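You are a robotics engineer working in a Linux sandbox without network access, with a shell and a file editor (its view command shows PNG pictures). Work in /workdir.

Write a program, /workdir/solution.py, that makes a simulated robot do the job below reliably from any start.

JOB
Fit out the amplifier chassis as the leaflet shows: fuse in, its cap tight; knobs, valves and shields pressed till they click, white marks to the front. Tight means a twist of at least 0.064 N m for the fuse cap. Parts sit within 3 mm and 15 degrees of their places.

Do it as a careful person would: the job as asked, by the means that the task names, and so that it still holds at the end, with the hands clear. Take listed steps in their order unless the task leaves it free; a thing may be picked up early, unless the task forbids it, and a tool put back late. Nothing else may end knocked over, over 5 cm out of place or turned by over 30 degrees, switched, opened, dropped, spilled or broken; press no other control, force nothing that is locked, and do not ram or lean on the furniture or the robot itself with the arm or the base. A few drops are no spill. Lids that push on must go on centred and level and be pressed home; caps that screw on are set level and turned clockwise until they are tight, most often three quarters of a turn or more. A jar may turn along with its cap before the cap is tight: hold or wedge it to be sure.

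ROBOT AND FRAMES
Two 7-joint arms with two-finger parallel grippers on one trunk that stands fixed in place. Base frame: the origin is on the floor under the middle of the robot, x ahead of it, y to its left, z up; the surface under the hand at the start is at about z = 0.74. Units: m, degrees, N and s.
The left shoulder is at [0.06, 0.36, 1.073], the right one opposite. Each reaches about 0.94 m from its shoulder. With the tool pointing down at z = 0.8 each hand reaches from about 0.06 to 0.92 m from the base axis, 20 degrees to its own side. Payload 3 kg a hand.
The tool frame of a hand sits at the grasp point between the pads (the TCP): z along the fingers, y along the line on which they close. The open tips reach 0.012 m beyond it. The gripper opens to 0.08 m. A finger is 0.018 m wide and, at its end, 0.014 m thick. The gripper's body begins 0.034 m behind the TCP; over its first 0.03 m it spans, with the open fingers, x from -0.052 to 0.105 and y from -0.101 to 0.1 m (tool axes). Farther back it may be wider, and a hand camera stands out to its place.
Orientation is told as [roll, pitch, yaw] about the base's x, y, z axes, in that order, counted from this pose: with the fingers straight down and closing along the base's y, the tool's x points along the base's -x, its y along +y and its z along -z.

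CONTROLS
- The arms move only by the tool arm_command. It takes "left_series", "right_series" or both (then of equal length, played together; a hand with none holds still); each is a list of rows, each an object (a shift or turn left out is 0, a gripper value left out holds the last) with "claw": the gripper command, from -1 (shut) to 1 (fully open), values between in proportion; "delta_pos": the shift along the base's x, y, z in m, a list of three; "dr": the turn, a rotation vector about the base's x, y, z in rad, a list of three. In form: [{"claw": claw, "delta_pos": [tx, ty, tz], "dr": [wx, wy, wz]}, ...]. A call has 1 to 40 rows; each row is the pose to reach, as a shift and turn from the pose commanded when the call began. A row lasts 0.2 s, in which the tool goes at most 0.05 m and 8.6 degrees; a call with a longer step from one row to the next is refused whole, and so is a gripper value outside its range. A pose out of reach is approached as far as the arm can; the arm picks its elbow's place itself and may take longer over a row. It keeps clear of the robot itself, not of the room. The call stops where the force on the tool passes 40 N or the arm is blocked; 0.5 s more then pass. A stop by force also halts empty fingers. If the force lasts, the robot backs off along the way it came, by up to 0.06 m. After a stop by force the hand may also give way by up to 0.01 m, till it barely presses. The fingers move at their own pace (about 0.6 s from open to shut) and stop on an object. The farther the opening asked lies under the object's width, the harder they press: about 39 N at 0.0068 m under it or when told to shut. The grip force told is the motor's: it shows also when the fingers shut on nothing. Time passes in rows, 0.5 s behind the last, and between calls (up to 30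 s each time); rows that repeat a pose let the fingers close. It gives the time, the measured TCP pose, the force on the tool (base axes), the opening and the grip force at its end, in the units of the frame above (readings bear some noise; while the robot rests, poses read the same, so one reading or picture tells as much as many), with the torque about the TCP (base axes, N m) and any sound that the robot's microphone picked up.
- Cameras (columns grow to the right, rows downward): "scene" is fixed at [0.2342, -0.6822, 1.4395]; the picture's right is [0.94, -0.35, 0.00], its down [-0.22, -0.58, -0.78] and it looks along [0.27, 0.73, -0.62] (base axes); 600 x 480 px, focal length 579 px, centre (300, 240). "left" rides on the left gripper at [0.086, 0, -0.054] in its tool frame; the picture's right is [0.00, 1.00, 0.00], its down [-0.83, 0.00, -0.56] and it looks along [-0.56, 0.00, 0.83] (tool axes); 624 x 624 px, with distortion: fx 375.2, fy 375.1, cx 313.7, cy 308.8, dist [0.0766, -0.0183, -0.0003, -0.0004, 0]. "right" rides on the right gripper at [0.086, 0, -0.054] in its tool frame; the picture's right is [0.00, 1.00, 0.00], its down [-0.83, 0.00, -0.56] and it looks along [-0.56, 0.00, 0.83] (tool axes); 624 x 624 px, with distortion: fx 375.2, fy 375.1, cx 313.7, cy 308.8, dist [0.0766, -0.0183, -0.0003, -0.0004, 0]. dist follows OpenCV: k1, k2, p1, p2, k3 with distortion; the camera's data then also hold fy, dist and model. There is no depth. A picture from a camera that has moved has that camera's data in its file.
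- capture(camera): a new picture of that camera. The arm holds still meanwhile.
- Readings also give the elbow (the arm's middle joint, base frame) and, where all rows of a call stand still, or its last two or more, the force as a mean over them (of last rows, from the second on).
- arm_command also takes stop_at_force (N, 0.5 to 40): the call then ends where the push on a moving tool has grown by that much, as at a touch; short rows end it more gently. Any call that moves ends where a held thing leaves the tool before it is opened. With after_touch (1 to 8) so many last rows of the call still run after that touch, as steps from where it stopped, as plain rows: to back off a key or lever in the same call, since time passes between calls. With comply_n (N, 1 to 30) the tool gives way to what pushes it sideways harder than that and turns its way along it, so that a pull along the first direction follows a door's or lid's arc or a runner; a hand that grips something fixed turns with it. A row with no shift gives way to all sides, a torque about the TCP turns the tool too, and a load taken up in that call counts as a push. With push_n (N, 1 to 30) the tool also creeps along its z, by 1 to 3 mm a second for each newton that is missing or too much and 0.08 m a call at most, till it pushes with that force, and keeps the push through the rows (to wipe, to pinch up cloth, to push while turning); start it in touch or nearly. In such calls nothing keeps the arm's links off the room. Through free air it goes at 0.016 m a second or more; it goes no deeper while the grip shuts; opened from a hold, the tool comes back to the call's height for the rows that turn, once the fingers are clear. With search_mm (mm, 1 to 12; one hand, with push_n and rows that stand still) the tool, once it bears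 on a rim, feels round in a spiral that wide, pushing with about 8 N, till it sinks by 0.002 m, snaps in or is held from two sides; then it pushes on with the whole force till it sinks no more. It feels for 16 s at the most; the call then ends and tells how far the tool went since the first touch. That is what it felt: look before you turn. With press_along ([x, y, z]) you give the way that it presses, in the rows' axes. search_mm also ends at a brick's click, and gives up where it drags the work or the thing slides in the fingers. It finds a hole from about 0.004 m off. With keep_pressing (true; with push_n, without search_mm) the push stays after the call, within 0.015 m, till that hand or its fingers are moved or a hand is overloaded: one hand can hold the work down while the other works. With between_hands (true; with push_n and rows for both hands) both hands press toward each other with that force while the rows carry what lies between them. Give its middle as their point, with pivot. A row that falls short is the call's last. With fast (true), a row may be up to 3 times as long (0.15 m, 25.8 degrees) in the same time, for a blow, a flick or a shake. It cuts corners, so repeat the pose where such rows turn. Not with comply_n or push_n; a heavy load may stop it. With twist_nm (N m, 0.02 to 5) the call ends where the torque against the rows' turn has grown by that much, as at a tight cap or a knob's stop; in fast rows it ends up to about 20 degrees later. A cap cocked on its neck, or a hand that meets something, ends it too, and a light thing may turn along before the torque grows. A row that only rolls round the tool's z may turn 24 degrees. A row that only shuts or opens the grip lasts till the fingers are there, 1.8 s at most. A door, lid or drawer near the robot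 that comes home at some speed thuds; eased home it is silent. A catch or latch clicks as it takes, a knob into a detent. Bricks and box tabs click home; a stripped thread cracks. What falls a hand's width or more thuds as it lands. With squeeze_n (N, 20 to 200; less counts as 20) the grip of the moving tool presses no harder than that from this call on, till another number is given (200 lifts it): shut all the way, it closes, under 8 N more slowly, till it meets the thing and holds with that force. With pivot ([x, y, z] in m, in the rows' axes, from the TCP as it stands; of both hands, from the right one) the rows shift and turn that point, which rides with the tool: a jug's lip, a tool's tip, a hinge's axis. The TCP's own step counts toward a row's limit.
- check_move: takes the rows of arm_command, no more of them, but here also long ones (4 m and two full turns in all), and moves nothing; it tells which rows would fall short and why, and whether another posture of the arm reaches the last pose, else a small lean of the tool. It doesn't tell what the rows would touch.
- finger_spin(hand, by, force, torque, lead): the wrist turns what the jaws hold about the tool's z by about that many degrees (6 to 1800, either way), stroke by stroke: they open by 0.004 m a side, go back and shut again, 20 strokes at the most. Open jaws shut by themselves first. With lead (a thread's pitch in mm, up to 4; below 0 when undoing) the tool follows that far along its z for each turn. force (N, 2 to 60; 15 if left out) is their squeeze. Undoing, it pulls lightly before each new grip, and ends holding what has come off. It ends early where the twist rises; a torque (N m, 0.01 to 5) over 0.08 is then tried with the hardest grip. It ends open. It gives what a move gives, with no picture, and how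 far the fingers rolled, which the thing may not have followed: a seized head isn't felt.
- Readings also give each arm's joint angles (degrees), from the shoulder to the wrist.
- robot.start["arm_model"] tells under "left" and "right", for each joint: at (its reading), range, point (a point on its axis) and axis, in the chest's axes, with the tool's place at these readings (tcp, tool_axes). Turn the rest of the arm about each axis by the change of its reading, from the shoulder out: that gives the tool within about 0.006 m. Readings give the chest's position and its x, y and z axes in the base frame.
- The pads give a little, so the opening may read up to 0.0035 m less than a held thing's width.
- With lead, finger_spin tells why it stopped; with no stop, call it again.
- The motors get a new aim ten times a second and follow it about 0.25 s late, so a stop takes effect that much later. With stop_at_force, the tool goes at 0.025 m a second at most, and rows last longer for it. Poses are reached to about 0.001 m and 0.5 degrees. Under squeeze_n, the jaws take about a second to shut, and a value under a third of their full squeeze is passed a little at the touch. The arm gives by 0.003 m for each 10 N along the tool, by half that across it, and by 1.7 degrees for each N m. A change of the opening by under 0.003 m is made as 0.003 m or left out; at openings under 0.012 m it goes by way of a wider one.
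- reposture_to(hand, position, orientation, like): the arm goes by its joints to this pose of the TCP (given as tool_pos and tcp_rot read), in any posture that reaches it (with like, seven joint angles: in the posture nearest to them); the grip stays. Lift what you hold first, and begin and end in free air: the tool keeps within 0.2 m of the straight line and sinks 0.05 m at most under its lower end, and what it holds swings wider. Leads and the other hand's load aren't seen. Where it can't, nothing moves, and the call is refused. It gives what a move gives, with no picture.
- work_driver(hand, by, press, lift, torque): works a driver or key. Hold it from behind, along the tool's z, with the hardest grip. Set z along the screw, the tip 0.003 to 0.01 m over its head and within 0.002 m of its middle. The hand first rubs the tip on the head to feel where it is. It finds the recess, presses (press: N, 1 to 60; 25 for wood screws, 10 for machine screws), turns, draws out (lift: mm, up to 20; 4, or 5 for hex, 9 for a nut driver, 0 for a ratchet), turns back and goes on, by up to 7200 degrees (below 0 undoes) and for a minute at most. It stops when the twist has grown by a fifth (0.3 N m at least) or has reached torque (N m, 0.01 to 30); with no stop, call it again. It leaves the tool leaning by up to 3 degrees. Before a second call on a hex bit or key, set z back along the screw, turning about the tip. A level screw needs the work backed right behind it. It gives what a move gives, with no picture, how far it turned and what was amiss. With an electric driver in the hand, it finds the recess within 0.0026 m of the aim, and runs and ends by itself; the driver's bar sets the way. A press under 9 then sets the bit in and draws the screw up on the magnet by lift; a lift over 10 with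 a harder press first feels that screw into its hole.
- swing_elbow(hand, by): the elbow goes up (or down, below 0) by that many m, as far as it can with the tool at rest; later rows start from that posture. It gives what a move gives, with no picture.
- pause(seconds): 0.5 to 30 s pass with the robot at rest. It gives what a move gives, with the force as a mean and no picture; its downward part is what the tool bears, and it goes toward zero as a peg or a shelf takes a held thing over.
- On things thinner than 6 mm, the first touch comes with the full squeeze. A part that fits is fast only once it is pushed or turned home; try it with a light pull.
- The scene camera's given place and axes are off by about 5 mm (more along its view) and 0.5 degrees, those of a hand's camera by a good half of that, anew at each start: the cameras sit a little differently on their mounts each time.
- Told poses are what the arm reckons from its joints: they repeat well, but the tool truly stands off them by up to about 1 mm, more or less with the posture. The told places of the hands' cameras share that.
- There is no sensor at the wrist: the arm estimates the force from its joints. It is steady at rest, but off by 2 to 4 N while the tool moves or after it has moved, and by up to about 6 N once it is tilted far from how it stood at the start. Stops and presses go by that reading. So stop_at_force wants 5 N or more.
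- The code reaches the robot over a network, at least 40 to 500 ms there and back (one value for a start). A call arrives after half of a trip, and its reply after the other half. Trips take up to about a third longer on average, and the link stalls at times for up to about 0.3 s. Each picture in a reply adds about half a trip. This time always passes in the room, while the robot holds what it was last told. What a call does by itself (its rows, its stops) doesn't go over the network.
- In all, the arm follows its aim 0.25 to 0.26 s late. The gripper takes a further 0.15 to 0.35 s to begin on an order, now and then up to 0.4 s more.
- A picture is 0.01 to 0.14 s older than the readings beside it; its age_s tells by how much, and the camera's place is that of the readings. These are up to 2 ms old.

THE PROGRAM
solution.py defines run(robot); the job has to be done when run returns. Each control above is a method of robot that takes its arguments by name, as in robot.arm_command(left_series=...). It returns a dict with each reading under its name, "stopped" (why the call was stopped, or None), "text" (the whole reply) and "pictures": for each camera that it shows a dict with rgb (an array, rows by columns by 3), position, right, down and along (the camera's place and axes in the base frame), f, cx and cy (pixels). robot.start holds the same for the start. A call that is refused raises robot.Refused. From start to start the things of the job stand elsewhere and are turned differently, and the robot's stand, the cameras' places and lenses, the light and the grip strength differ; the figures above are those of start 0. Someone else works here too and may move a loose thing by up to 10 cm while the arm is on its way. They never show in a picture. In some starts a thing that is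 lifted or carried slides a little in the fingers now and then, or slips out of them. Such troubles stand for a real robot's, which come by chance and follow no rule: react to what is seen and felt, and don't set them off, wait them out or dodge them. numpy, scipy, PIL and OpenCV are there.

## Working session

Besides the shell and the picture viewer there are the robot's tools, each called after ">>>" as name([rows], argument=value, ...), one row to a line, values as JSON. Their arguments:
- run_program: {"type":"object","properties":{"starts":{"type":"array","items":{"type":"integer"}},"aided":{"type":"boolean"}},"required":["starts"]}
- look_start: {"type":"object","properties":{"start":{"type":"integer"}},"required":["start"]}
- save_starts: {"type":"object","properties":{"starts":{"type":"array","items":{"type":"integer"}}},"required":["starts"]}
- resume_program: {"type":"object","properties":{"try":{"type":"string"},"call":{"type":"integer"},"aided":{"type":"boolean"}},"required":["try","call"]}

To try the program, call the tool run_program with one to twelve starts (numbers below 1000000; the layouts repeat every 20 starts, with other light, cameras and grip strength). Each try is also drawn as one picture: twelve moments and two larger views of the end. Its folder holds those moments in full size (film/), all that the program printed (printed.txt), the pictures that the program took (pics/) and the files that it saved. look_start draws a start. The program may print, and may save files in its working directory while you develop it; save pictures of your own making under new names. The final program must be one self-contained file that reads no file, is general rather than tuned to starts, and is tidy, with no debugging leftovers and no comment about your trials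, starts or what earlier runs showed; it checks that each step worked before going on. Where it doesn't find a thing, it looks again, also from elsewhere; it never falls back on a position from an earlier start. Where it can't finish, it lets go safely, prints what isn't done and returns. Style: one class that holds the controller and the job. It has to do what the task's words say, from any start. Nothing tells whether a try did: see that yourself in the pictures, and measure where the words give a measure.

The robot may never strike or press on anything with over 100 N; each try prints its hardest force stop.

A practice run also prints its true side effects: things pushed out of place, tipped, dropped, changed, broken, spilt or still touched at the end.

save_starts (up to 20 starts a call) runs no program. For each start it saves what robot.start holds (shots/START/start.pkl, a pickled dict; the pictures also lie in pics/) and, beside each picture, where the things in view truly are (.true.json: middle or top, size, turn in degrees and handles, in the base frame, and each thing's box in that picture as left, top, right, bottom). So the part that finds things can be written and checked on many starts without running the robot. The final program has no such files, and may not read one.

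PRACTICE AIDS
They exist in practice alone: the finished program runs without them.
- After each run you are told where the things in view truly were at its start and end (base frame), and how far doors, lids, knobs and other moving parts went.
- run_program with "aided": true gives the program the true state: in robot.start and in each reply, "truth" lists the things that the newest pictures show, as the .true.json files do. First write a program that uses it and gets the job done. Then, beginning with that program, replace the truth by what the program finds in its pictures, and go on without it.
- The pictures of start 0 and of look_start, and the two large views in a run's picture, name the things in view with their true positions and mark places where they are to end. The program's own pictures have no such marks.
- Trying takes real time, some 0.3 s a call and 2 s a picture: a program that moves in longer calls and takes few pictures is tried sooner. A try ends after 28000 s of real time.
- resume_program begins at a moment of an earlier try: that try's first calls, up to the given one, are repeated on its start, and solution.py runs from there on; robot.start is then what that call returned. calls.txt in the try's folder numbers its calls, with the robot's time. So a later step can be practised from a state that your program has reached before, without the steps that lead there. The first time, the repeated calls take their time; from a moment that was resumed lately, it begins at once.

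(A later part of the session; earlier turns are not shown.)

```bash
cd /workdir; cat dev/lg.py; python dev/lg.py 038_start267 6 all | cut -c1-230 | head -120
```

```text
import sys,re,glob
# lg.py run step [all]
f=glob.glob(f'runs/{sys.argv[1]}*/log.txt')[0] if '/' not in sys.argv[1] else sys.argv[1]
steps=re.split(r'(?m)^(?===)',open(f).read())
for n in sys.argv[2].split(','):
    for l in steps[int(n)].split('\n'):
        if 'all' not in sys.argv:
            if l.startswith('    t=') and not re.search(r'stop_at|push_n|NOT|heard',l): continue
            if 'observe x6' in l or 'observe x10' in l or 'observe x4' in l: continue
            if l.startswith('    picture'): print('p'+l.split()[1],end=''); continue
        l=re.sub(r"the force on the tool changed.*","",l); l=l.replace("'press_along': [0, 0, -1], ","").replace('stop_at_force','stop').replace(' foot shift','').replace('true tilt','T').replace('-0.0 ','0 ').replace('.0 ',' ')
        print(re.sub(r' +',' ',l)[:210])
== fuse cap (-0.006, -0.075)
 plan 3.5s fuse cap rel [-146.2 -376.2 751.8] tilt 0 mark 0 | err [-0.9 3.7 1.8] T 90 mark -103 right cost 1.6 standing final True [493.1 -406.3 763.8 | 0 0 0.0] -> [632 -104.5 839.8 | 0 0 0.0]
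 t=197.4 r n1 [632.6 -104.4 890 | 0 -0.3 20.0] err [-0.2 0 0.1 | 0 0 0.0] F [0.4, -1.8, -0.6] Tz 0.11 w 0.0132 
 t=200 r n9 [493.1 -406.3 863.8 | 0 0 0.0] err [-0.7 -0.2 0.2 | 0.1 -0.1 0.0] F [1.7, -0.6, 0.2] Tz 0.08 w 0.0342 0.034 
 picture 37 offset [-0.7 -0.76 0.2 ]
 observe x1 q 0.73 fuse cap rel [-150.3 -376.6 751.8] tilt 0 mark 0 | err [-4.9 3.2 1.8] T 90 mark -103
 t=201.4 r n2 [489.1 -406.8 798.8 | 0 0 0.0] err [-0.7 0.1 -0.4 | 0.1 0 0.0] F [2.0, -1.1, 0.8] Tz 0.09 w 0.0342 
 picture 38 offset [-0.48 -0.42 0.28]
 observe x1 q 0.51 fuse cap rel [-152.5 -376.2 751.8] tilt 0 mark 0 | err [-7.2 3.6 1.8] T 90 mark -103
 observe x2 q 0.60 fuse cap rel [-152.5 -376.3 751.8] tilt 0 mark -1 | err [-7.1 3.5 1.8] T 90 mark -103
 plan 2.9s fuse cap rel [-152.5 -376.3 751.8] tilt 0 mark -1 | err [-7.1 3.5 1.8] T 90 mark -103 right cost 1.6 standing final True [486.9 -406.5 763.8 | 0 0 0.0] -> [632 -104.5 839.8 | 0 0 0.0]
 t=204.5 r n1 [489.1 -406.8 840 | 0 0 0.0] err [-0.5 1.3 -0.3 | 0 -0.1 0.0] F [2.5, -1.7, 0.7] Tz 0.15 w 0.0342 
 t=205.5 r n2 [486.9 -406.5 863.8 | 0 0 0.0] err [-0.1 0.1 -0.2 | 0 -0.1 0.0] F [0.7, -1.2, -0.8] Tz 0.11 w 0.0342 0.034 
 picture 39 offset [-0.71 -0.7 0.49]
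 observe x1 q 0.74 fuse cap rel [-150.8 -376.1 751.8] tilt 0 mark -0 | err [-5.5 3.7 1.8] T 90 mark -103
 t=206.9 r n2 [488.5 -406.3 798.8 | 0 0 0.0] err [-0.1 -0.1 -0.1 | 0.1 -0.1 -0.1] F [0.6, -2.0, 1.5] Tz 0.06 w 0.0342 
 picture 40 offset [-0.38 -0.47 0.18]
 observe x1 q 0.56 fuse cap rel [-154.2 -375.9 751.8] tilt 0 mark 1 | err [-8.9 3.9 1.8] T 90 mark -103
 observe x2 q 0.61 fuse cap rel [-152.5 -376.1 751.8] tilt 0 mark -1 | err [-7.2 3.7 1.8] T 90 mark -103
 t=209.5 r n5 [487.2 -405.8 763.6 | 0 0 0.0] err [-0.1 0.2 -0.2 | 0.1 -0.1 0.0] F [1.2, -1.7, 1.6] Tz 0.07 w 0.0342 {'stop': 10} 
 t=210.7 r n1 [487.2 -405.8 763.6 | 0 0 0.0] err [-0.1 0.3 -0.3 | 0.1 -0.1 0.0] F [1.5, -1.8, 1.9] Tz 0.11 w 0.0227 0 
 picture 41 offset [-0.73 -0.12 0.55]
 took lens 0.04 lean -0.1 fuse cap rel [-153.2 -375.4 752.2] tilt 0.4 mark 0 | err [-11.9 1.4 2.2] T 89 mark -95
 t=214.2 r n12 [632.9 -104.4 869.5 | 0 -0.1 0.0] err [0.1 0.4 0.1 | 0.1 0 -0.1] F [1.0, -1.1, 0.7] Tz 0.1 w 0.0227 
 picture 42 offset [-0.74 -0.72 0.24]
 track q 0.08 [-0.13 0. -1.36] lean -0.1->-0.1 spin 0 fuse cap rel [ -5.8 -75.2 859.5] tilt 0.4 mark -0 | err [-12.9 1.3 3.5] T 89 mark -95
 ticks 5 shift [-0.1 -0.14] yaw 0.29 
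 t=218.8 r n17 [632.7 -103.9 837.9 | 0 -0.1 0.0] err [1.6 -0.5 3.9 | 0.1 -0.4 -0.3] F [2.9, 0.0, 1.7] Tz 0.13 w 0.0227 {'stop': 6} ["stopped in row 17 (right hand): 
 t=220.4 r n5 [634.3 -104.4 841.8 | 0.1 -0.5 -0.3] err [0.5 0.7 -1.1 | 0 -0.1 0.0] F [6.6, 0.2, 6.2] Tz 0.12 w 0.0227 {'push_n': 8} 
 t=224.5 r n3 [634.8 -103.7 840.7 | 0.1 -0.6 -0.3] err [7.1 0.5 -16.4 | -0.3 0.3 -0.2] F [1.6, 0.0, 0.5] Tz 0.11 w 0.0227 {'push_n': 10, 'search_mm': 5} ['the right tool went since the first touch: [0.0069, 0.0
 entered True foot 802.4
 t=226 r n1 [641.9 -103.2 824.3 | -0.2 -0.3 -0.5] err [0 0 0 | 0 0 0.0] F [1.6, -0.2, -0.4] Tz 0.11 w 0.0308 0.0307 
 t=227.2 r n3 [641.9 -103.2 864.3 | -0.2 -0.3 -0.5] err [-0.1 -0.6 -0.5 | 0 -0.1 0.0] F [2.7, -0.9, -0.9] Tz 0.07 w 0.0308 
 picture 43 offset [-0.89 -0.19 0.45]
 ticks 4 shift [-0.02 0.6 ] yaw 0.31 
 seated False q 0.19 dz -3.8 fuse cap rel [ -6. -75. 824.] tilt 0 mark -0 | err [-22.1 0.9 13. ] T 90 mark -91
 plan 5.8s fuse cap rel [ -6. -75. 824.] tilt 0 mark -0 | err [-22.1 0.9 13. ] T 90 mark -91 right cost 2.5 standing final True [631.9 -104.1 835.8 | 0 0 0.0] -> [631.9 -104.1 839.6 | 0 0 0.0]
 t=231.7 r n1 [641.9 -103.2 890 | -0.2 -0.3 -0.5] err [-0.2 0.1 -1.2 | -0.1 0 0.0] F [1.1, -0.9, -0.4] Tz 0.15 w 0.0308 
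 t=232.9 r n3 [631.9 -104.1 935.8 | 0 0 0.0] err [-0.2 -0.3 0 | 0.1 -0.1 0.0] F [2.1, -0.7, -0.7] Tz 0.02 w 0.0339 0.034 
 picture 44 offset [-0.62 -0.03 0.17]
 observe x1 q 0.89 fuse cap rel [ 1.1 -73. 824. ] tilt 0 mark -1 | err [-15. 3. 13.] T 90 mark -91
 t=234.4 r n2 [639 -102 870.8 | 0 0 0.0] err [0.3 0 -0.5 | 0.1 0 0.0] F [1.9, -0.5, 0.1] Tz 0.07 w 0.0339 
 picture 45 offset [-0.99 -0.48 0.27]
 observe x1 q 0.27 fuse cap rel [ -3.2 -74.2 824. ] tilt 0 mark -0 | err [-19.3 1.8 13. ] T 90 mark -91
 t=238.2 r n14 [400 -500 1100 | 0 0 0.0] err [0 0.3 -1 | 0 -0.1 0.1] F [1.1, 0.6, 0.8] Tz 0.12 w 0.0339 
 t=240.4 l n8 [546.7 301 975 | 0 15 0.2] err [-0.3 -0.7 -0.8 | 0 -0.3 -0.1] F [-1.3, 2.1, -0.2] Tz 0.12 w 0.0801 0.08 
 picture 46 offset [ 0.35 -0.31 -0.2 ]
 t=242.2 l n5 [547.2 151 975 | 0 15 0.2] err [-0.5 0 -0.7 | 0.1 -0.2 0.0] F [-2.6, 1.2, 0.2] Tz -0.07 w 0.0801 0.08 
 picture 47 offset [ 0.3 -0.69 -0.14]
 t=244.1 l n5 [547.7 1 975 | 0 15 0.2] err [-0.5 0.5 -0.6 | 0.1 -0.2 -0.1] F [-0.1, 0.4, -0.8] Tz 0.01 w 0.0801 0.08 
 picture 48 offset [ 0.62 -0.62 -0.43]
 t=247.9 l n14 [400 500 1100 | 0 0 0.0] err [-1.1 0.9 -0.3 | -0.2 -0.1 0.1] F [-0.2, 1.1, -0.9] Tz -0.13 w 0.0801 
 t=249.9 r n7 [548.9 -359 975 | 0 15 0.2] err [0.1 0 -0.8 | 0.1 0.1 0.3] F [1.0, -1.1, -0.2] Tz -0.08 w 0.0801 0.08 
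 picture 49 offset [-1. -0.5 0.39]
 t=251.9 r n5 [548.4 -209 975 | 0 15 0.2] err [0 0.6 -0.7 | 0 0 0.1] F [1.9, -1.3, -0.4] Tz 0.08 w 0.0801 0.08 
 picture 50 offset [-0.71 -0.82 0.37]
 t=253.7 r n5 [547.9 -59 975 | 0 15 0.2] err [0.4 -0.2 -0.6 | 0 0 0.0] F [1.4, -1.4, 2.4] Tz -0.02 w 0.0801 0.08 
 picture 51 offset [-0.84 -0.45 0.55]
 observe x6 q 0.74 power valve rel [ -55.3 -227.8 800. ] tilt 0 mark 179 | err [-1.6 0.9 -0. ] T 0 mark -180
 observe x6 q 0.78 power valve rel [ 15.6 -228. 800. ] tilt 0 mark -160 | err [-0.6 1.1 -0. ] T 0 mark -160
 observe x6 q 1.04 shield rel [-125.4 299.7 779.5] tilt 0 mark -1 | err [0.4 0. 0.5] T 0 mark -180
 observe x6 q 0.85 shield rel [-65.3 299.4 779.5] tilt 0 mark -0 | err [ 0.6 -0. 0.5] T 0 mark -180
 observe x6 q 0.66 shield rel [ -5.1 299. 779.5] tilt 0 mark -1 | err [ 0.8 -0. 0.5] T 0 mark -180
 observe x6 q 0.77 small valve rel [ -5.8 223.9 778.7] tilt 0 mark -164 | err [ 0.5 -0.2 -0.3] T 0 mark -165
 observe x6 q 0.81 small valve rel [-65.7 224.3 778.8] tilt 0 mark 149 | err [ 0.6 -0.1 -0.2] T 0 mark 150
 observe x6 q 0.61 rectifier rel [-125.2 -226.9 792. ] tilt 0 mark 144 | err [-1.4 1.4 -0. ] T 0 mark 145
 observe x6 q 0.80 small valve rel [-125.4 223.9 778.7] tilt 0 mark -179 | err [ 0.8 -0.8 -0.3] T 0 mark -180
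 observe x6 q 0.99 fuse cap rel [ 15.5 -74.6 811.5] tilt 90.2 mark 86 | err [-0.6 1.4 0.5] T 90 mark -91
 stock 7s: 10 loose
 plan 0.2s fuse cap rel [ 15.5 -74.6 811.5] tilt 90.2 mark 86 | err [-0.6 1.4 0.5] T 90 mark -91 None
 t=264.7 r n13 [400 -500 1100 | 0 0 0.0] err [0.4 -1.1 -0.6 | 0 -0.1 0.2] F [2.5, 1.9, 1.4] Tz 0.07 w 0.0801 
 t=266.9 l n8 [546.7 301 975 | 0 15 0.2] err [-0.5 -0.1 -0.9 | 0.1 -0.1 -0.2] F [-1.2, 1.8, 0.1] Tz -0.07 w 0.0801 0.08 
 picture 52 offset [ 0.49 -1.03 -0.34]
 t=268.8 l n5 [547.2 151 975 | 0 15 0.2] err [-1.2 0.4 -0.3 | 0.2 -0.2 -0.2] F [-2.4, 2.1, -1.7] Tz 0.05 w 0.0801 0.08 
 picture 53 offset [ 0.71 -0.91 -0.82]
 t=270.8 l n5 [547.7 1 975 | 0 15 0.2] err [0 0.2 0.1 | 0.1 -0.2 -0.2] F [-0.4, -0.3, 1.2] Tz -0.15 w 0.0801 0.08 
 picture 54 offset [ 0.42 -0.76 -0.61]
 t=274.5 l n14 [400 500 1100 | 0 0 0.0] err [-0.3 0.7 -0.1 | 0 -0.2 0.1] F [-2.8, 1.3, -2.5] Tz -0.14 w 0.0801 
 t=276.5 r n7 [548.9 -359 975 | 0 15 0.2] err [0.9 0.1 -0.3 | -0.2 0 -0.1] F [0.0, -0.2, 1.8] Tz -0.05 w 0.0801 0.08 
 picture 55 offset [-1. -0.97 0.09]
 t=278.5 r n5 [548.4 -209 975 | 0 15 0.2] err [0.5 0.5 -0.6 | -0.2 -0.1 -0.1] F [1.4, -0.3, 2.1] Tz 0 w 0.0801 0.08 
 picture 56 offset [-0.84 -0.58 0.44]
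 t=280.5 r n5 [547.9 -59 975 | 0 15 0.2] err [-0.2 -0.6 -0.6 | -0.2 0 -0.2] F [1.5, -0.7, -0.3] Tz -0.02 w 0.0801 0.08 
 picture 57 offset [-0.95 -0.05 0.93]
 observe x6 q 0.77 power valve rel [ -55.4 -227.3 800. ] tilt 0 mark -178 | err [-1.6 1.4 -0. ] T 0 mark -180
 observe x6 q 0.77 power valve rel [ 15.4 -228.2 800. ] tilt 0 mark -160 | err [-0.8 0.9 0. ] T 0 mark -160
 observe x6 q 1.02 shield rel [-125.6 299.1 779.5] tilt 0 mark -1 | err [ 0.3 -0.6 0.5] T 0 mark -180
 observe x6 q 0.84 shield rel [-65.4 298.8 779.5] tilt 0 mark -1 | err [ 0.4 -0.5 0.5] T 0 mark -180
 observe x6 q 0.63 shield rel [ -5.5 298.4 779.5] tilt 0 mark -1 | err [ 0.4 -0.6 0.5] T 0 mark -180
 observe x6 q 0.76 small valve rel [ -6.1 223.5 778.7] tilt 0 mark -164 | err [ 0.2 -0.6 -0.3] T 0 mark -165
 observe x6 q 0.80 small valve rel [-66. 223.9 778.8] tilt 0 mark 149 | err [ 0.2 -0.5 -0.2] T 0 mark 150
 observe x6 q 0.61 rectifier rel [-125.5 -226.8 792. ] tilt 0 mark 146 | err [-1.7 1.5 -0. ] T 0 mark 145
 observe x6 q 0.82 small valve rel [-125.5 223.7 778.8] tilt 0 mark 180 | err [ 0.8 -1. -0.2] T 0 mark -180
 observe x6 q 0.88 fuse cap rel [ 15.1 -75.4 811.7] tilt 89.7 mark -93 | err [-1. 0.7 0.7] T 90 mark -91
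 stock 8s: 10 loose
 plan 0.2s fuse cap rel [ 15.1 -75.4 811.7] tilt 89.7 mark -93 | err [-1. 0.7 0.7] T 90 mark -91 None
 t=292.6 r n13 [400 -500 1100 | 0 0 0.0] err [0.1 -0.5 -0.6 | 0.2 0 0.0] F [1.8, 1.1, 0.5] Tz 0.22 w 0.0801 
 t=294.8 l n8 [546.7 301 975 | 0 15 0.2] err [-0.2 0.2 -1.1 | 0.1 -0.2 -0.2] F [-0.1, 0.6, -0.3] Tz -0.03 w 0.0801 0.08 
 picture 58 offset [ 0.07 -0.68 0.03]
 t=296.6 l n5 [547.2 151 975 | 0 15 0.2] err [-0.4 0.2 -0.1 | 0.1 -0.2 -0.1] F [-0.6, 1.0, -0.2] Tz -0.09 w 0.0801 0.08 
 picture 59 offset [ 0.79 -0.51 -0.55]
 t=298.6 l n5 [547.7 1 975 | 0 15 0.2] err [-0.8 0.4 -0.8 | 0.1 -0.2 -0.1] F [-1.8, 1.1, 0.3] Tz 0.01 w 0.0801 0.08 
 picture 60 offset [ 0.4 -0.76 -0.64]
 t=302.3 l n14 [400 500 1100 | 0 0 0.0] err [-0.5 0.9 -0.5 | -0.3 -0.1 -0.2] F [0.5, 0.8, -0.9] Tz -0.05 w 0.0801 
 t=304.5 r n7 [548.9 -359 975 | 0 15 0.2] err [0.5 -0.2 -0.4 | -0.3 -0.2 -0.1] F [1.6, -1.7, 0.1] Tz -0.02 w 0.0801 0.08 
 picture 61 offset [-0.82 -0.72 0.14]
 t=306.3 r n5 [548.4 -209 975 | 0 15 0.2] err [-0.1 0 -0.8 | 0.1 -0.1 0.1] F [0.1, -0.2, 1.6] Tz -0.04 w 0.0801 0.08 
 picture 62 offset [-0.75 -0.4 0.63]
 t=308.1 r n5 [547.9 -59 975 | 0 15 0.2] err [0.1 -0.4 -0.6 | 0 0 0.0] F [1.2, -1.1, -1.1] Tz 0.06 w 0.0801 0.08 
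 picture 63 offset [-0.55 -0.51 0.62]
 observe x6 q 0.75 power valve rel [ -55.9 -227.7 800. ] tilt 0 mark 179 | err [-2.2 1. -0. ] T 0 mark -180
 observe x6 q 0.72 power valve rel [ 14.3 -228.4 800. ] tilt 0 mark -162 | err [-1.9 0.7 0. ] T 0 mark -160
 observe x6 q 1.03 shield rel [-125.5 299.4 779.5] tilt 0 mark -1 | err [ 0.4 -0.3 0.5] T 0 mark -180
 observe x6 q 0.85 shield rel [-65.2 299. 779.5] tilt 0 mark -2 | err [ 0.7 -0.4 0.5] T 0 mark -180
 observe x6 q 0.65 shield rel [ -5.2 298.7 779.5] tilt 0 mark -1 | err [ 0.7 -0.4 0.5] T 0 mark -180
 observe x6 q 0.77 small valve rel [ -5.8 223.6 778.7] tilt 0 mark -165 | err [ 0.4 -0.5 -0.3] T 0 mark -165
 observe x6 q 0.82 small valve rel [-65.7 224. 778.8] tilt 0 mark 150 | err [ 0.5 -0.4 -0.2] T 0 mark 150
 observe x6 q 0.61 rectifier rel [-125.4 -227. 792. ] tilt 0 mark 146 | err [-1.7 1.3 -0. ] T 0 mark 145
 observe x6 q 0.84 small valve rel [-125.3 223.9 778.8] tilt 0 mark 180 | err [ 1. -0.8 -0.2] T 0 mark -180
 observe x6 q 0.90 fuse cap rel [ 14.7 -75.1 811.6] tilt 89.9 mark -95 | err [-1.4 1. 0.6] T 90 mark -91
```

```bash
cd /workdir; python dev/lg.py 038_start264 14 all | cut -c1-250 | head -90
```

```text
== power valve (0.048, 0.058)
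 plan 0.7s power valve rel [ -56.1 -228.9 800. ] tilt 0 mark -180 | err [ 0. -0.5 -0. ] T 0 mark -180 right cost 0.1 standing final True [585 -308.5 837.5 | 0 0 0.0] -> [689.2 -21.6 891 | 0 0 -0.1]
 t=546.1 r n6 [585 -308.5 937.5 | 0 0 0.0] err [-0.7 -0.3 -0.7 | -0.2 0 0.2] F [1.7, 1.2, -0.5] Tz 0.12 w 0.0431 0.0429 
 picture 77 offset [1.21 0.37 0.57]
 observe x1 q 0.83 power valve rel [ -55.4 -228.2 800. ] tilt 0 mark 180 | err [ 0.8 0.2 -0. ] T 0 mark -180
 t=547.6 r n2 [585.8 -307.8 872.5 | 0 0 0.0] err [-0.4 -0.1 -0.3 | -0.1 0 0.2] F [-1.1, 0.6, 0.0] Tz 0.28 w 0.0431 
 picture 78 offset [0.41 0.09 0.27]
 observe x1 q 0.88 power valve rel [ -55.5 -228. 800. ] tilt 0 mark -179 | err [ 0.6 0.3 -0. ] T 0 mark -180
 observe x2 q 0.85 power valve rel [ -55.5 -228.1 800. ] tilt 0 mark -179 | err [ 0.7 0.3 -0. ] T 0 mark -180
 t=550.3 r n5 [585.2 -307.8 837.2 | 0 0 0.0] err [-0.1 -0.3 -0.2 | -0.2 0 0.2] F [-1.5, 0.9, -0.8] Tz 0.1 w 0.0431 {'stop': 10} 
 t=551.5 r n1 [585.2 -307.8 837.2 | 0 0 0.0] err [-0.1 -0.5 -0.2 | -0.2 0 0.2] F [-1.4, 0.6, -0.8] Tz 0.06 w 0.0291 0 
 picture 79 offset [0.73 0.01 0.69]
 took lens -0.01 lean 0 power valve rel [ -54.9 -228.8 800.4] tilt 0.4 mark 179 | err [ 1.2 -0.4 -0.6] T 1 mark -180
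 t=553.3 r n13 [688.1 -21.7 914.1 | 0 0 0.7] err [-102.9 -286.7 48.6 | -0.2 -0.1 -0.5] F [0.2, 2.5, -1.2] Tz 0.05 w 0 ['stopped in row 4 (right hand): the held thing left the tool; the commanded pose is now the
 entered False foot 876.6
 t=554.8 r n1 [585.2 -308.4 962.7 | -0.2 -0.1 0.2] err [0.1 0.1 0 | 0 0.1 0.0] F [0.2, 2.6, -1.0] Tz 0.04 w 0.037 0.0369 
 t=556 r n3 [585.3 -308.3 1002.7 | -0.2 0 0.2] err [-0.3 -0.1 0.4 | 0 -0.1 0.0] F [0.8, 0.6, -1.2] Tz -0.06 w 0.037 
 t=558.4 r n8 [665.5 -21.6 963.5 | 0 0 -0.0] err [0.2 0.3 -0.3 | -0.1 0.1 0.1] F [-1.1, 1.2, -1.3] Tz 0.04 w 0.0798 0.08 
 picture 80 offset [0.78 0.11 0.61]
 ticks 8 shift [ 0.06 -0.14] yaw -0.10 
 seated False q -0.14 dz -4.2 power valve rel [ 48. 58. 849.3] tilt 0 mark -36 | err [ 98.4 246.1 51.3] T 54 mark 141
 t=562.4 r n15 [400 -500 1100 | 0 0 0.0] err [-0.1 0.3 -0.3 | 0 0 0.0] F [0.7, 1.3, -0.6] Tz 0 w 0.0798 
 t=565 l n9 [550.9 249.7 975 | 0 15 -0.1] err [-0.5 0 -1.3 | 0.1 0.2 0.0] F [0.1, -1.4, -1.7] Tz 0.13 w 0.0795 0.08 
 picture 81 offset [-0.24 1.18 -0.35]
 t=566.9 l n5 [550.6 99.7 975 | 0 15 -0.1] err [-1.1 -0.4 -0.2 | 0.2 0.2 0.1] F [0.4, -1.3, 0.4] Tz 0.04 w 0.0795 0.08 
 picture 82 offset [-0.24 1.4 -0.65]
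 t=569 l n5 [550.3 -50.3 975 | 0 15 -0.1] err [-0.7 0.4 -0.5 | 0.2 0.1 0.0] F [0.7, -0.2, 0.6] Tz 0.21 w 0.0795 0.08 
 picture 83 offset [-0.51 0.81 -0.72]
 t=572.9 l n15 [400 500 1100 | 0 0 0.0] err [-1.1 0.2 -0.9 | -0.2 0.2 0.0] F [0.7, -1.0, -1.7] Tz 0.17 w 0.0795 
 t=574.9 r n6 [549.5 -410.3 975 | 0 15 -0.1] err [-0.2 0.7 -0.3 | 0.2 0 0.1] F [1.2, 1.4, -1.3] Tz 0.09 w 0.0798 0.08 
 picture 84 offset [0.61 0.12 0.68]
 t=577 r n5 [549.8 -260.3 975 | 0 15 -0.1] err [-0.2 -0.1 0.3 | 0 0 -0.1] F [2.1, 0.2, 0.0] Tz 0.16 w 0.0798 0.08 
 picture 85 offset [0.59 0.16 0.47]
 t=579 r n5 [550.1 -110.3 975 | 0 15 -0.1] err [0 0 0 | 0 0 -0.1] F [1.9, -0.3, 0.0] Tz 0.11 w 0.0798 0.08 
 picture 86 offset [0.7 0.24 0.37]
 observe x6 q 0.79 power valve rel [ 15.4 -229. 800. ] tilt 0 mark -162 | err [ 1.3 -0.8 -0. ] T 0 mark -160
 observe x6 q 0.50 power valve rel [ -44.1 -188.9 777. ] tilt 102 mark -112 | err [ 5.8 -0.5 -21. ] T 54 mark 141
 stock 3s: 2 loose
 plan 1.8s power valve rel [ 15.4 -229. 800. ] tilt 0 mark -162 | err [ 1.3 -0.8 -0. ] T 0 mark -160 right cost 0.3 standing final True [656.3 -308.8 837.5 | 0 0 20.0] -> [689.4 -21.9 891 | 0 0 1.9]
 t=584.6 r n7 [656.3 -308.8 937.5 | 0 0 20.0] err [-0.2 -0.7 0.3 | 0.2 0 0.1] F [1.1, 1.2, -4.2] Tz -0.01 w 0.0428 0.0429 
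 picture 87 offset [0.82 0.31 0.31]
 observe x1 q 0.88 power valve rel [ 14.5 -228.7 800. ] tilt 0 mark -162 | err [ 0.4 -0.5 -0. ] T 0 mark -160
 t=586 r n2 [655.4 -308.5 872.5 | 0 0 20.0] err [0.1 0.2 0 | 0.2 0 0.1] F [0.1, 0.3, -1.1] Tz 0.16 w 0.0428 
 picture 88 offset [ 0.4 -0.12 0.46]
 observe x1 q 0.94 power valve rel [ 15.3 -228.7 800. ] tilt 0 mark -161 | err [ 1.2 -0.5 -0. ] T 0 mark -160
 observe x2 q 0.90 power valve rel [ 15.2 -228.6 800. ] tilt 0 mark -161 | err [ 1. -0.4 -0. ] T 0 mark -160
 t=588.6 r n5 [655.6 -308.3 837 | 0 0 20.0] err [-0.1 0 0.3 | 0.2 0 0.1] F [-0.2, 1.1, -0.3] Tz 0.21 w 0.0428 {'stop': 10} 
 t=589.8 r n1 [655.6 -308.3 837 | 0 0 20.0] err [-0.2 0 0.4 | 0.1 0 0.1] F [-0.1, 1.1, -0.2] Tz 0.22 w 0.0291 0 
 picture 89 offset [ 0.63 -0.01 0.41]
 took lens 0.03 lean 0 power valve rel [ 15.6 -228.3 799.9] tilt 0.4 mark -161 | err [ 1.4 -0.1 -1.1] T 0 mark -160
 t=593.5 r n13 [688.3 -21.9 915 | 0 0 1.1] err [0 -0.2 0 | 0 0.2 0.1] F [0.6, 1.1, -2.8] Tz 0.05 w 0.0288 
 picture 90 offset [0.92 0.75 0.7 ]
 track q 0.97 [0.57 0. 0. ] lean -0.0->0 spin 4.7 power valve rel [ 47.6 58.6 877.8] tilt 0.5 mark 175 | err [ 1. -0.2 -0.2] T 0 mark 176
 ticks 5 shift [0. 0.18] yaw -0.08 
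 t=597.5 r n13 [688.5 -22.4 890.7 | 0 0 5.8] err [-0.3 0.4 0.4 | -0.1 0.2 -0.3] F [-1.3, 0.2, -0.1] Tz 0.15 w 0.0288 {'stop': 6} ["stopped in row 13 (right hand): 
 entered True foot 804.4
 t=598.8 r n1 [688.2 -22 891.1 | -0.1 0.2 5.5] err [0 -0.1 0 | 0 0 0.5] F [-1.4, 0.2, -0.3] Tz 0.19 w 0.0367 0.0369 
 t=600 r n3 [688.2 -22.1 931.1 | -0.1 0.2 6.0] err [0.4 -0.1 0.1 | 0 0 0.0] F [0.9, -1.0, -1.5] Tz 0.12 w 0.0367 
 picture 91 offset [0.66 0.28 0.58]
 ticks 5 shift [-0.17 -0.04] yaw -0.08 
 seated True q 0.95 dz -0.8 power valve rel [ 48. 58. 852.7] tilt 0 mark -179 | err [ 1.2 0.3 -1.3] T 0 mark -180
 t=601.4 r n2 [688.5 -22 933.4 | 0 0 0.0] err [0.2 -0.3 0 | 0.2 -0.5 0.3] F [1.6, 1.6, -2.4] Tz 0.05 w 0 0 
 t=602.3 r n1 [688.5 -22 919.4 | 0 0 0.0] err [0 -0.3 0.7 | 0.2 -0.4 0.3] F [-0.6, 2.0, -1.6] Tz 0.14 w 0 
 t=606.6 r n22 [688.5 -22 893.4 | 0 0 0.0] err [0.9 0 21.3 | 0.1 -0.3 0.4] F [-0.3, 1.3, 3.6] Tz 0.08 w 0 {'stop': 28} ['heard: snap', "stopped in row 18 (right hand): 
 t=607.6 r n2 [689.4 -22 934.7 | 0.1 -0.3 0.4] err [-0.7 -0.3 -0.7 | 0 0 0.0] F [-0.4, 0.6, -1.8] Tz -0.06 w 0 
```

```bash
cd /workdir; cat dev/rl.py; cat dev/cr.py; cat dev/mont.py; ls runs/038_start267 | head -20; ls runs/038_start267/pics | head -5
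```

```text
import sys,glob,pickle; sys.path.insert(0,'dev')
from core import *
from data import draw, sheet, NAMES
def rload(run,n):
    f=glob.glob(f'runs/{run}*/v{n:03d}.pkl')[0]; d=pickle.load(open(f,'rb')); d['pic']['rgb']=cv2.imdecode(d['pic']['rgb'],1)
    v=make_view(d['pic'],d['w']); mask_fingers(mounted(v,d['lens'])); v.meta=d
    v.ground=relief([carry(d['bench'],s) for s in BENCH]+[carry(d['chassis'],s) for s in [CASE]+FITTINGS]); classify(v,d['chassis']); return v
def count(run): return len(glob.glob(f'runs/{run}*/v[0-9]*.pkl'))
from rl import *
# cr.py RUN n,n x,y,z(base) [half px] : crops round a point
run=sys.argv[1]; P=np.array(eval(sys.argv[3])); h=int(sys.argv[4]) if len(sys.argv)>4 else 45; ims=[]
for n in map(int,sys.argv[2].split(',')):
    v=rload(run,n); c=project(v,P[None])[0]
    if (np.abs(c-312)>330).any(): continue
    s=130/h; M=np.array([[s,0,-(c[0]-h)*s],[0,s,-(c[1]-h)*s]],np.float32)
    im=cv2.warpAffine((v.rgb/255.)**0.8*255,M,(260,260),flags=cv2.INTER_CUBIC).clip(0,255).astype(np.uint8)[::-1,::-1,::-1].copy(); cv2.putText(im,str(n),(5,20),0,0.7,(0,255,255),2); ims.append(im)
sheet(ims,min(len(ims),4),'/tmp/v.png')
import sys
from PIL import Image
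# usage: mont.py out cols scale rot files...
out,cols,scale,rot=sys.argv[1],int(sys.argv[2]),float(sys.argv[3]),int(sys.argv[4])
ims=[Image.open(f).convert('RGB').rotate(rot) for f in sys.argv[5:]]
ims=[i.resize((int(i.width*scale),int(i.height*scale)),Image.LANCZOS) for i in ims]
w=max(i.width for i in ims);h=max(i.height for i in ims)
W=Image.new('RGB',(w*cols,h*((len(ims)+cols-1)//cols)))
for k,i in enumerate(ims): W.paste(i,((k%cols)*w,(k//cols)*h))
W.save(out)
calls.txt
film
film.png
log.txt
pics
printed.txt
solution.py
v000.pkl
v001.pkl
v002.pkl
v003.pkl
v004.pkl
v005.pkl
v006.pkl
v007.pkl
v008.pkl
v009.pkl
v010.pkl
v011.pkl
v012.pkl
000_left.json
000_left.png
000_right.json
000_right.png
000_scene.json
```

```bash
cd /workdir; python dev/lg.py 038_start264 15 | cut -c1-230 | head -90; python dev/lg.py 038_start267 0 | cut -c1-200 | head -40
```

```text
== power valve (0.048, 0.003)
 plan 2.3s power valve rel [ -44.1 -189. 777. ] tilt 102 mark -112 | err [ 5.8 -0.5 -21. ] T 54 mark 139 right cost 1.1 lying final False [592.2 -280.1 777.6 | 0 -5 68.1] -> [468.9 -80.1 767.7 | 0 7 0.0]
p92 observe x1 q 0.52 power valve rel [ -47.3 -182. 778.5] tilt 112.8 mark -112 | err [ 2.5 6.4 -19.5] T 54 mark 139
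p93 observe x1 q 0.53 power valve rel [ -48.8 -177.2 778.7] tilt 62 mark 70 | err [ 1.1 11.2 -19.3] T 54 mark 139
p94p95p96p97p98p99 stock 2s: 1 loose
 plan 5.4s power valve rel [ -45. -190.6 779.5] tilt 84.6 mark 61 | err [ 4.8 -2.2 -18.5] T 54 mark 139 right cost 2 lying final False [590 -280.7 778.4 | 0 -5 60.8] -> [491.9 -224.2 764.5 | 0 0.4 160.0]
p100 observe x1 q 0.57 power valve rel [ -46.7 -186.5 779.6] tilt 76.5 mark 67 | err [ 3.1 2. -18.4] T 54 mark 139
p101 observe x1 q 0.52 power valve rel [ -45.6 -184.4 779.5] tilt 72.2 mark 65 | err [ 4.3 4. -18.5] T 54 mark 139
 observe x2 q 0.60 power valve rel [ -47.8 -183.5 779.6] tilt 71.2 mark 69 | err [ 2.1 5. -18.4] T 54 mark 139
 plan 2.4s power valve rel [ -47.8 -183.5 779.6] tilt 71.2 mark 69 | err [ 2.1 5. -18.4] T 54 mark 139 right cost 2 lying final False [589 -273.7 778.4 | 0 -10 69.1] -> [473 177.7 774.6 | 0 8.8 40.0]
p102 observe x1 q 0.60 power valve rel [ -48.5 -181.3 779.9] tilt 67 mark 70 | err [ 1.4 7.2 -18.1] T 54 mark 139
p103 observe x1 q 0.54 power valve rel [ -48.2 -178.9 779.6] tilt 114.1 mark -110 | err [ 1.7 9.5 -18.4] T 54 mark 139
 observe x2 q 0.54 power valve rel [ -48.5 -178. 779.7] tilt 60 mark 70 | err [ 1.4 10.5 -18.3] T 54 mark 139
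 plan 1.3s power valve rel [ -48.5 -178. 779.7] tilt 60 mark 70 | err [ 1.4 10.5 -18.3] T 54 mark 139 right cost 8.6 standing final False [588.8 -267.3 778.5 | 0 10 69.8] -> [476.8 -80.1 788.9 | 0 -50 0.0]
p104 observe x1 q 0.60 power valve rel [ -45.9 -177.9 781.5] tilt 61.7 mark 69 | err [ 4. 10.5 -16.5] T 54 mark 139
p105 observe x1 q 0.61 power valve rel [ -48.1 -177.4 782. ] tilt 60.1 mark 70 | err [ 1.8 11. -16. ] T 54 mark 139
 observe x2 q 0.63 power valve rel [ -48.3 -177.8 782.5] tilt 61.3 mark 70 | err [ 1.6 10.6 -15.5] T 54 mark 139
 t=658.2 r n5 [588.3 -267.2 778.8 | 0 10 69.6] err [0.8 -1.3 18.1 | 0.1 -0.1 -0.2] F [-0.9, -1.0, -0.8] Tz 0.1 w 0.0431 {'stop': 10} ["stopped in row 4 (right hand): 
 plan 1.5s power valve rel [ -48.3 -177.8 782.5] tilt 61.3 mark 70 | err [ 2.6 21.6 -10.5] T 57 mark 145 right cost 8.6 standing final False [581.4 -287.6 777.6 | 0 5 69.6] -> [469.7 -80.1 767.9 | 0 -56.3 0.0]
p106 observe x1 q 0.72 power valve rel [ -47.6 -186.4 781.5] tilt 66.5 mark 75 | err [ 3.3 13. -11.5] T 57 mark 145
p107 observe x1 q 0.78 power valve rel [ -48. -186.5 781.5] tilt 64 mark 76 | err [ 2.8 12.9 -11.5] T 57 mark 145
 observe x2 q 0.78 power valve rel [ -48.3 -186. 781.6] tilt 63.2 mark 76 | err [ 2.6 13.5 -11.4] T 57 mark 145
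 plan 2.3s power valve rel [ -48.3 -186. 781.6] tilt 63.2 mark 76 | err [ 2.6 13.5 -11.4] T 57 mark 145 right cost 3.1 lying final False [590.1 -276 777.6 | 0 -5 76.4] -> [486.9 40 766.7 | 0 21.8 120.0]
p108 observe x1 q 0.76 power valve rel [ -49.5 -186.1 781.2] tilt 60.6 mark 77 | err [ 1.4 13.3 -11.8] T 57 mark 145
p109 observe x1 q 0.68 power valve rel [ -49.4 -186.9 780.8] tilt 57.7 mark 77 | err [ 1.4 12.5 -12.2] T 57 mark 145
 observe x2 q 0.74 power valve rel [ -49.8 -188.2 780.9] tilt 53.7 mark 76 | err [ 1.1 11.2 -12.1] T 57 mark 145
 plan 1.5s power valve rel [ -49.8 -188.2 780.9] tilt 53.7 mark 76 | err [ 1.1 11.2 -12.1] T 57 mark 145 right cost 6.2 standing final False [588.8 -277.2 776.8 | 0 0 76.5] -> [478.5 -80.1 788.3 | 0 -53.7 0.0]
p110 observe x1 q 0.63 power valve rel [ -49.8 -192.6 781.4] tilt 61.3 mark 76 | err [ 1. 6.8 -11.6] T 57 mark 145
p111 observe x1 q 0.70 power valve rel [ -50.4 -192.1 780.9] tilt 60.1 mark 77 | err [ 0.4 7.4 -12.1] T 57 mark 145
 observe x2 q 0.73 power valve rel [ -50.7 -191.9 780.7] tilt 62.1 mark 77 | err [ 0.1 7.5 -12.3] T 57 mark 145
 plan 2.4s power valve rel [ -50.7 -191.9 780.7] tilt 62.1 mark 77 | err [ 0.1 7.5 -12.3] T 57 mark 145 right cost 7 standing final False [587.7 -281.8 776.9 | 0 5 76.8] -> [479.3 -80.1 787.4 | 0 -57.1 0.0]
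p112 observe x1 q 0.78 power valve rel [ -50.7 -191.8 780.6] tilt 59.9 mark 77 | err [ 0.1 7.6 -12.4] T 57 mark 145
p113 observe x1 q 0.71 power valve rel [ -50.7 -193.4 780.4] tilt 62.6 mark 77 | err [ 0.1 6. -12.6] T 57 mark 145
 observe x2 q 0.73 power valve rel [ -50.9 -193.8 780.7] tilt 64.4 mark 77 | err [ -0.1 5.6 -12.3] T 57 mark 145
 t=684.5 r n5 [587 -284 776.7 | 0 5 77.4] err [-0.1 1 9.4 | -0.2 0.1 0.0] F [-0.7, -0.2, 0.3] Tz 0.05 w 0.0431 {'stop': 10} ["stopped in row 5 (right hand): 
 plan 1.1s power valve rel [ -50.9 -193.8 780.7] tilt 64.4 mark 77 | err [ -1.1 5.6 -12.3] T 57 mark 148 right cost 10.9 standing final False [587.6 -283.9 779.1 | 0 -10 -102.6] -> [484 182.8 788 | 0 54.4 -40.0
p114 observe x1 q 0.67 power valve rel [ -53. -208.9 780.8] tilt 120.3 mark -105 | err [ -3.2 -9.5 -12.2] T 57 mark 148
p115p116p117p118p119p120 stock 3s: 1 loose
 plan 2.0s power valve rel [ -43.6 -195.2 777.5] tilt 95.4 mark -110 | err [ 6.3 4.2 -15.5] T 57 mark 148 right cost 10.3 standing final False [584.2 -309.8 780.4 | 0 45 -110.4] -> [474.6 -80.1 835.4 | 0 -50.4 
p121 observe x1 q 0.60 power valve rel [ -49.6 -196.6 778.9] tilt 75.3 mark 77 | err [ 0.3 2.8 -14.1] T 57 mark 148
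p122 observe x1 q 0.66 power valve rel [ -49.4 -197.9 778.5] tilt 68.4 mark 79 | err [ 0.4 1.5 -14.5] T 57 mark 148
 observe x2 q 0.67 power valve rel [ -51.1 -197.7 779. ] tilt 66.7 mark 78 | err [ -1.2 1.7 -14. ] T 57 mark 148
 plan 1.1s power valve rel [ -51.1 -197.7 779. ] tilt 66.7 mark 78 | err [ -1.2 1.7 -14. ] T 57 mark 148 right cost 11.3 standing final False [587.5 -288 779.1 | 0 -10 -101.9] -> [484.9 182 788.4 | 0 56.7 -40.0
p123 observe x1 q 0.63 power valve rel [ -53.1 -210.2 778.7] tilt 118.3 mark -102 | err [ -3.2 -10.8 -14.3] T 57 mark 148
p124p125p126p127p128p129 stock 2s: 1 loose
 unwound True right [146.7, -28.7, -115.5, 112.4, -19.0, 69.5, 40.5] [-22.7, -33.5, 0.3, 146.5, 0.2, 67.2, -22.6] [399.5 -499.6 1100.2 | 0.1 0.3 0.1]
 plan 6.8s power valve rel [ -44.2 -193.5 779.1] tilt 94.3 mark -115 | err [ 5.6 5.9 -13.9] T 57 mark 148 right cost 10.4 standing final False [580.7 -307 780.4 | 0 45 -115.2] -> [476.9 -80.1 835.7 | 0 -49.3 0.
p130 observe x1 q 0.59 power valve rel [ -49.4 -196.9 778.3] tilt 74.6 mark 76 | err [ 0.4 2.5 -14.7] T 57 mark 148
p131 observe x1 q 0.67 power valve rel [ -50. -196.8 778.4] tilt 77 mark 77 | err [ -0.1 2.6 -14.6] T 57 mark 148
 observe x2 q 0.67 power valve rel [ -49.8 -197. 778.4] tilt 75.5 mark 77 | err [ 0. 2.5 -14.6] T 57 mark 148
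 unreachable right [588.4 -287.8 778.4 | 0 -10 76.9] [472.9 177.6 774.2 | 0 4.5 40.0]
 unreachable right [588.4 -287.8 778.4 | 0 -10 76.9] [588.4 -287.8 778.4 | 0 -10 76.9]
 plan 7.7s power valve rel [ -49.8 -197. 778.4] tilt 75.5 mark 77 | err [ 0. 2.5 -14.6] T 57 mark 148 right cost 2.6 lying final False [588.4 -287.8 778.4 | 0 10 -103.1] -> [492.2 -80.1 767.3 | 0 -4.5 0.0]
p132 observe x1 q 0.53 power valve rel [ -52.2 -200.2 778.6] tilt 72.1 mark 79 | err [ -2.3 -0.8 -14.4] T 57 mark 148
p133 observe x1 q 0.48 power valve rel [ -52.4 -203.1 778.8] tilt 71.9 mark 80 | err [ -2.6 -3.7 -14.2] T 57 mark 148
 observe x2 q 0.43 power valve rel [ -53.1 -202.7 777.6] tilt 69.1 mark 78 | err [ -3.2 -3.2 -15.4] T 57 mark 148
 unreachable right [590.2 -270.6 782.2 | 0 -10 78.4] [474.9 60.9 765.5 | 0 10.9 120.0]
 unreachable right [590.2 -270.6 782.2 | 0 -10 78.4] [590.2 -270.6 782.2 | 0 -10 78.4]
 unreachable right [590.2 -270.6 782.2 | 0 0 78.4] [474.9 60.9 766.6 | 0 20.9 120.0]
 unreachable right [590.2 -270.6 782.2 | 0 0 78.4] [590.2 -270.6 782.2 | 0 0 78.4]
 plan 9.6s power valve rel [ -53.1 -202.7 777.6] tilt 69.1 mark 78 | err [ -3.2 -3.2 -15.4] T 57 mark 148 right cost 2.7 lying final False [590.2 -270.6 782.2 | 0 10 -101.6] -> [468.2 -80.1 765.5 | 0 -10.9 0.0]
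p134 observe x1 q 0.59 power valve rel [ -52.9 -205.7 778.1] tilt 64.6 mark 78 | err [ -3.1 -6.2 -14.9] T 57 mark 148
p135 observe x1 q 0.48 power valve rel [ -53.2 -205.5 778.1] tilt 118.6 mark -107 | err [ -3.4 -6.1 -14.9] T 57 mark 148
 observe x2 q 0.53 power valve rel [ -51.9 -207.2 778.5] tilt 60.8 mark 73 | err [ -2.1 -7.8 -14.5] T 57 mark 148
p136 ticks 8 shift [-1.56 -0.05] yaw 0.05 
 inspect [0.93 0.91 0.96 1.14 1.42 0.69 0.63 0.65 0.95 1.1 ] []
Not fitted: power valve

p0p1p2p3p4 ticks 36 shift [-7.17 3.54] yaw 0.02 [ 0.09 -2.77 -1.51 2.9 6.66 -0.23]
p5p6p7p8p9 ticks 30 shift [-1.47 3.27] yaw 0.19 [ 0.38 -2.88 -4.14 -10.08 9.53 0.09]
 stock 53s: 15 loose
```

```bash
cd /workdir; python dev/cr.py 038_start267 5,6,37,38,40,41,42,51 0.494,-0.41,0.75 50; cp /tmp/v.png /tmp/a.png; python dev/cr.py 038_start264 84,85,86,92,100,106,110,114 0.591,-0.279,0.79 130; cp /tmp/v.png /tmp/b.png; sed -n 1,400p runs/038_start267/log.txt | grep -n "fuse cap" | head -4 | cut -c1-200
```

```text
34:   observe x10 q 0.95 fuse cap rel [-146.7 -377.1  751.8] tilt 0.0 mark 0 | err [-0.9  3.7  1.8] true tilt 90 mark -103
195:== fuse cap (-0.006, -0.075)
196:  plan 3.5s fuse cap rel [-146.2 -376.2  751.8] tilt 0.0 mark 0 | err [-0.9  3.7  1.8] true tilt 90 mark -103 right cost 1.6 standing final True [493.1 -406.3 763.8 | 0.0 0.0 0.0] -> [632.0 -104.5
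200:   observe x1 q 0.73 fuse cap rel [-150.3 -376.6  751.8] tilt 0.0 mark 0 | err [-4.9  3.2  1.8] true tilt 90 mark -103
```

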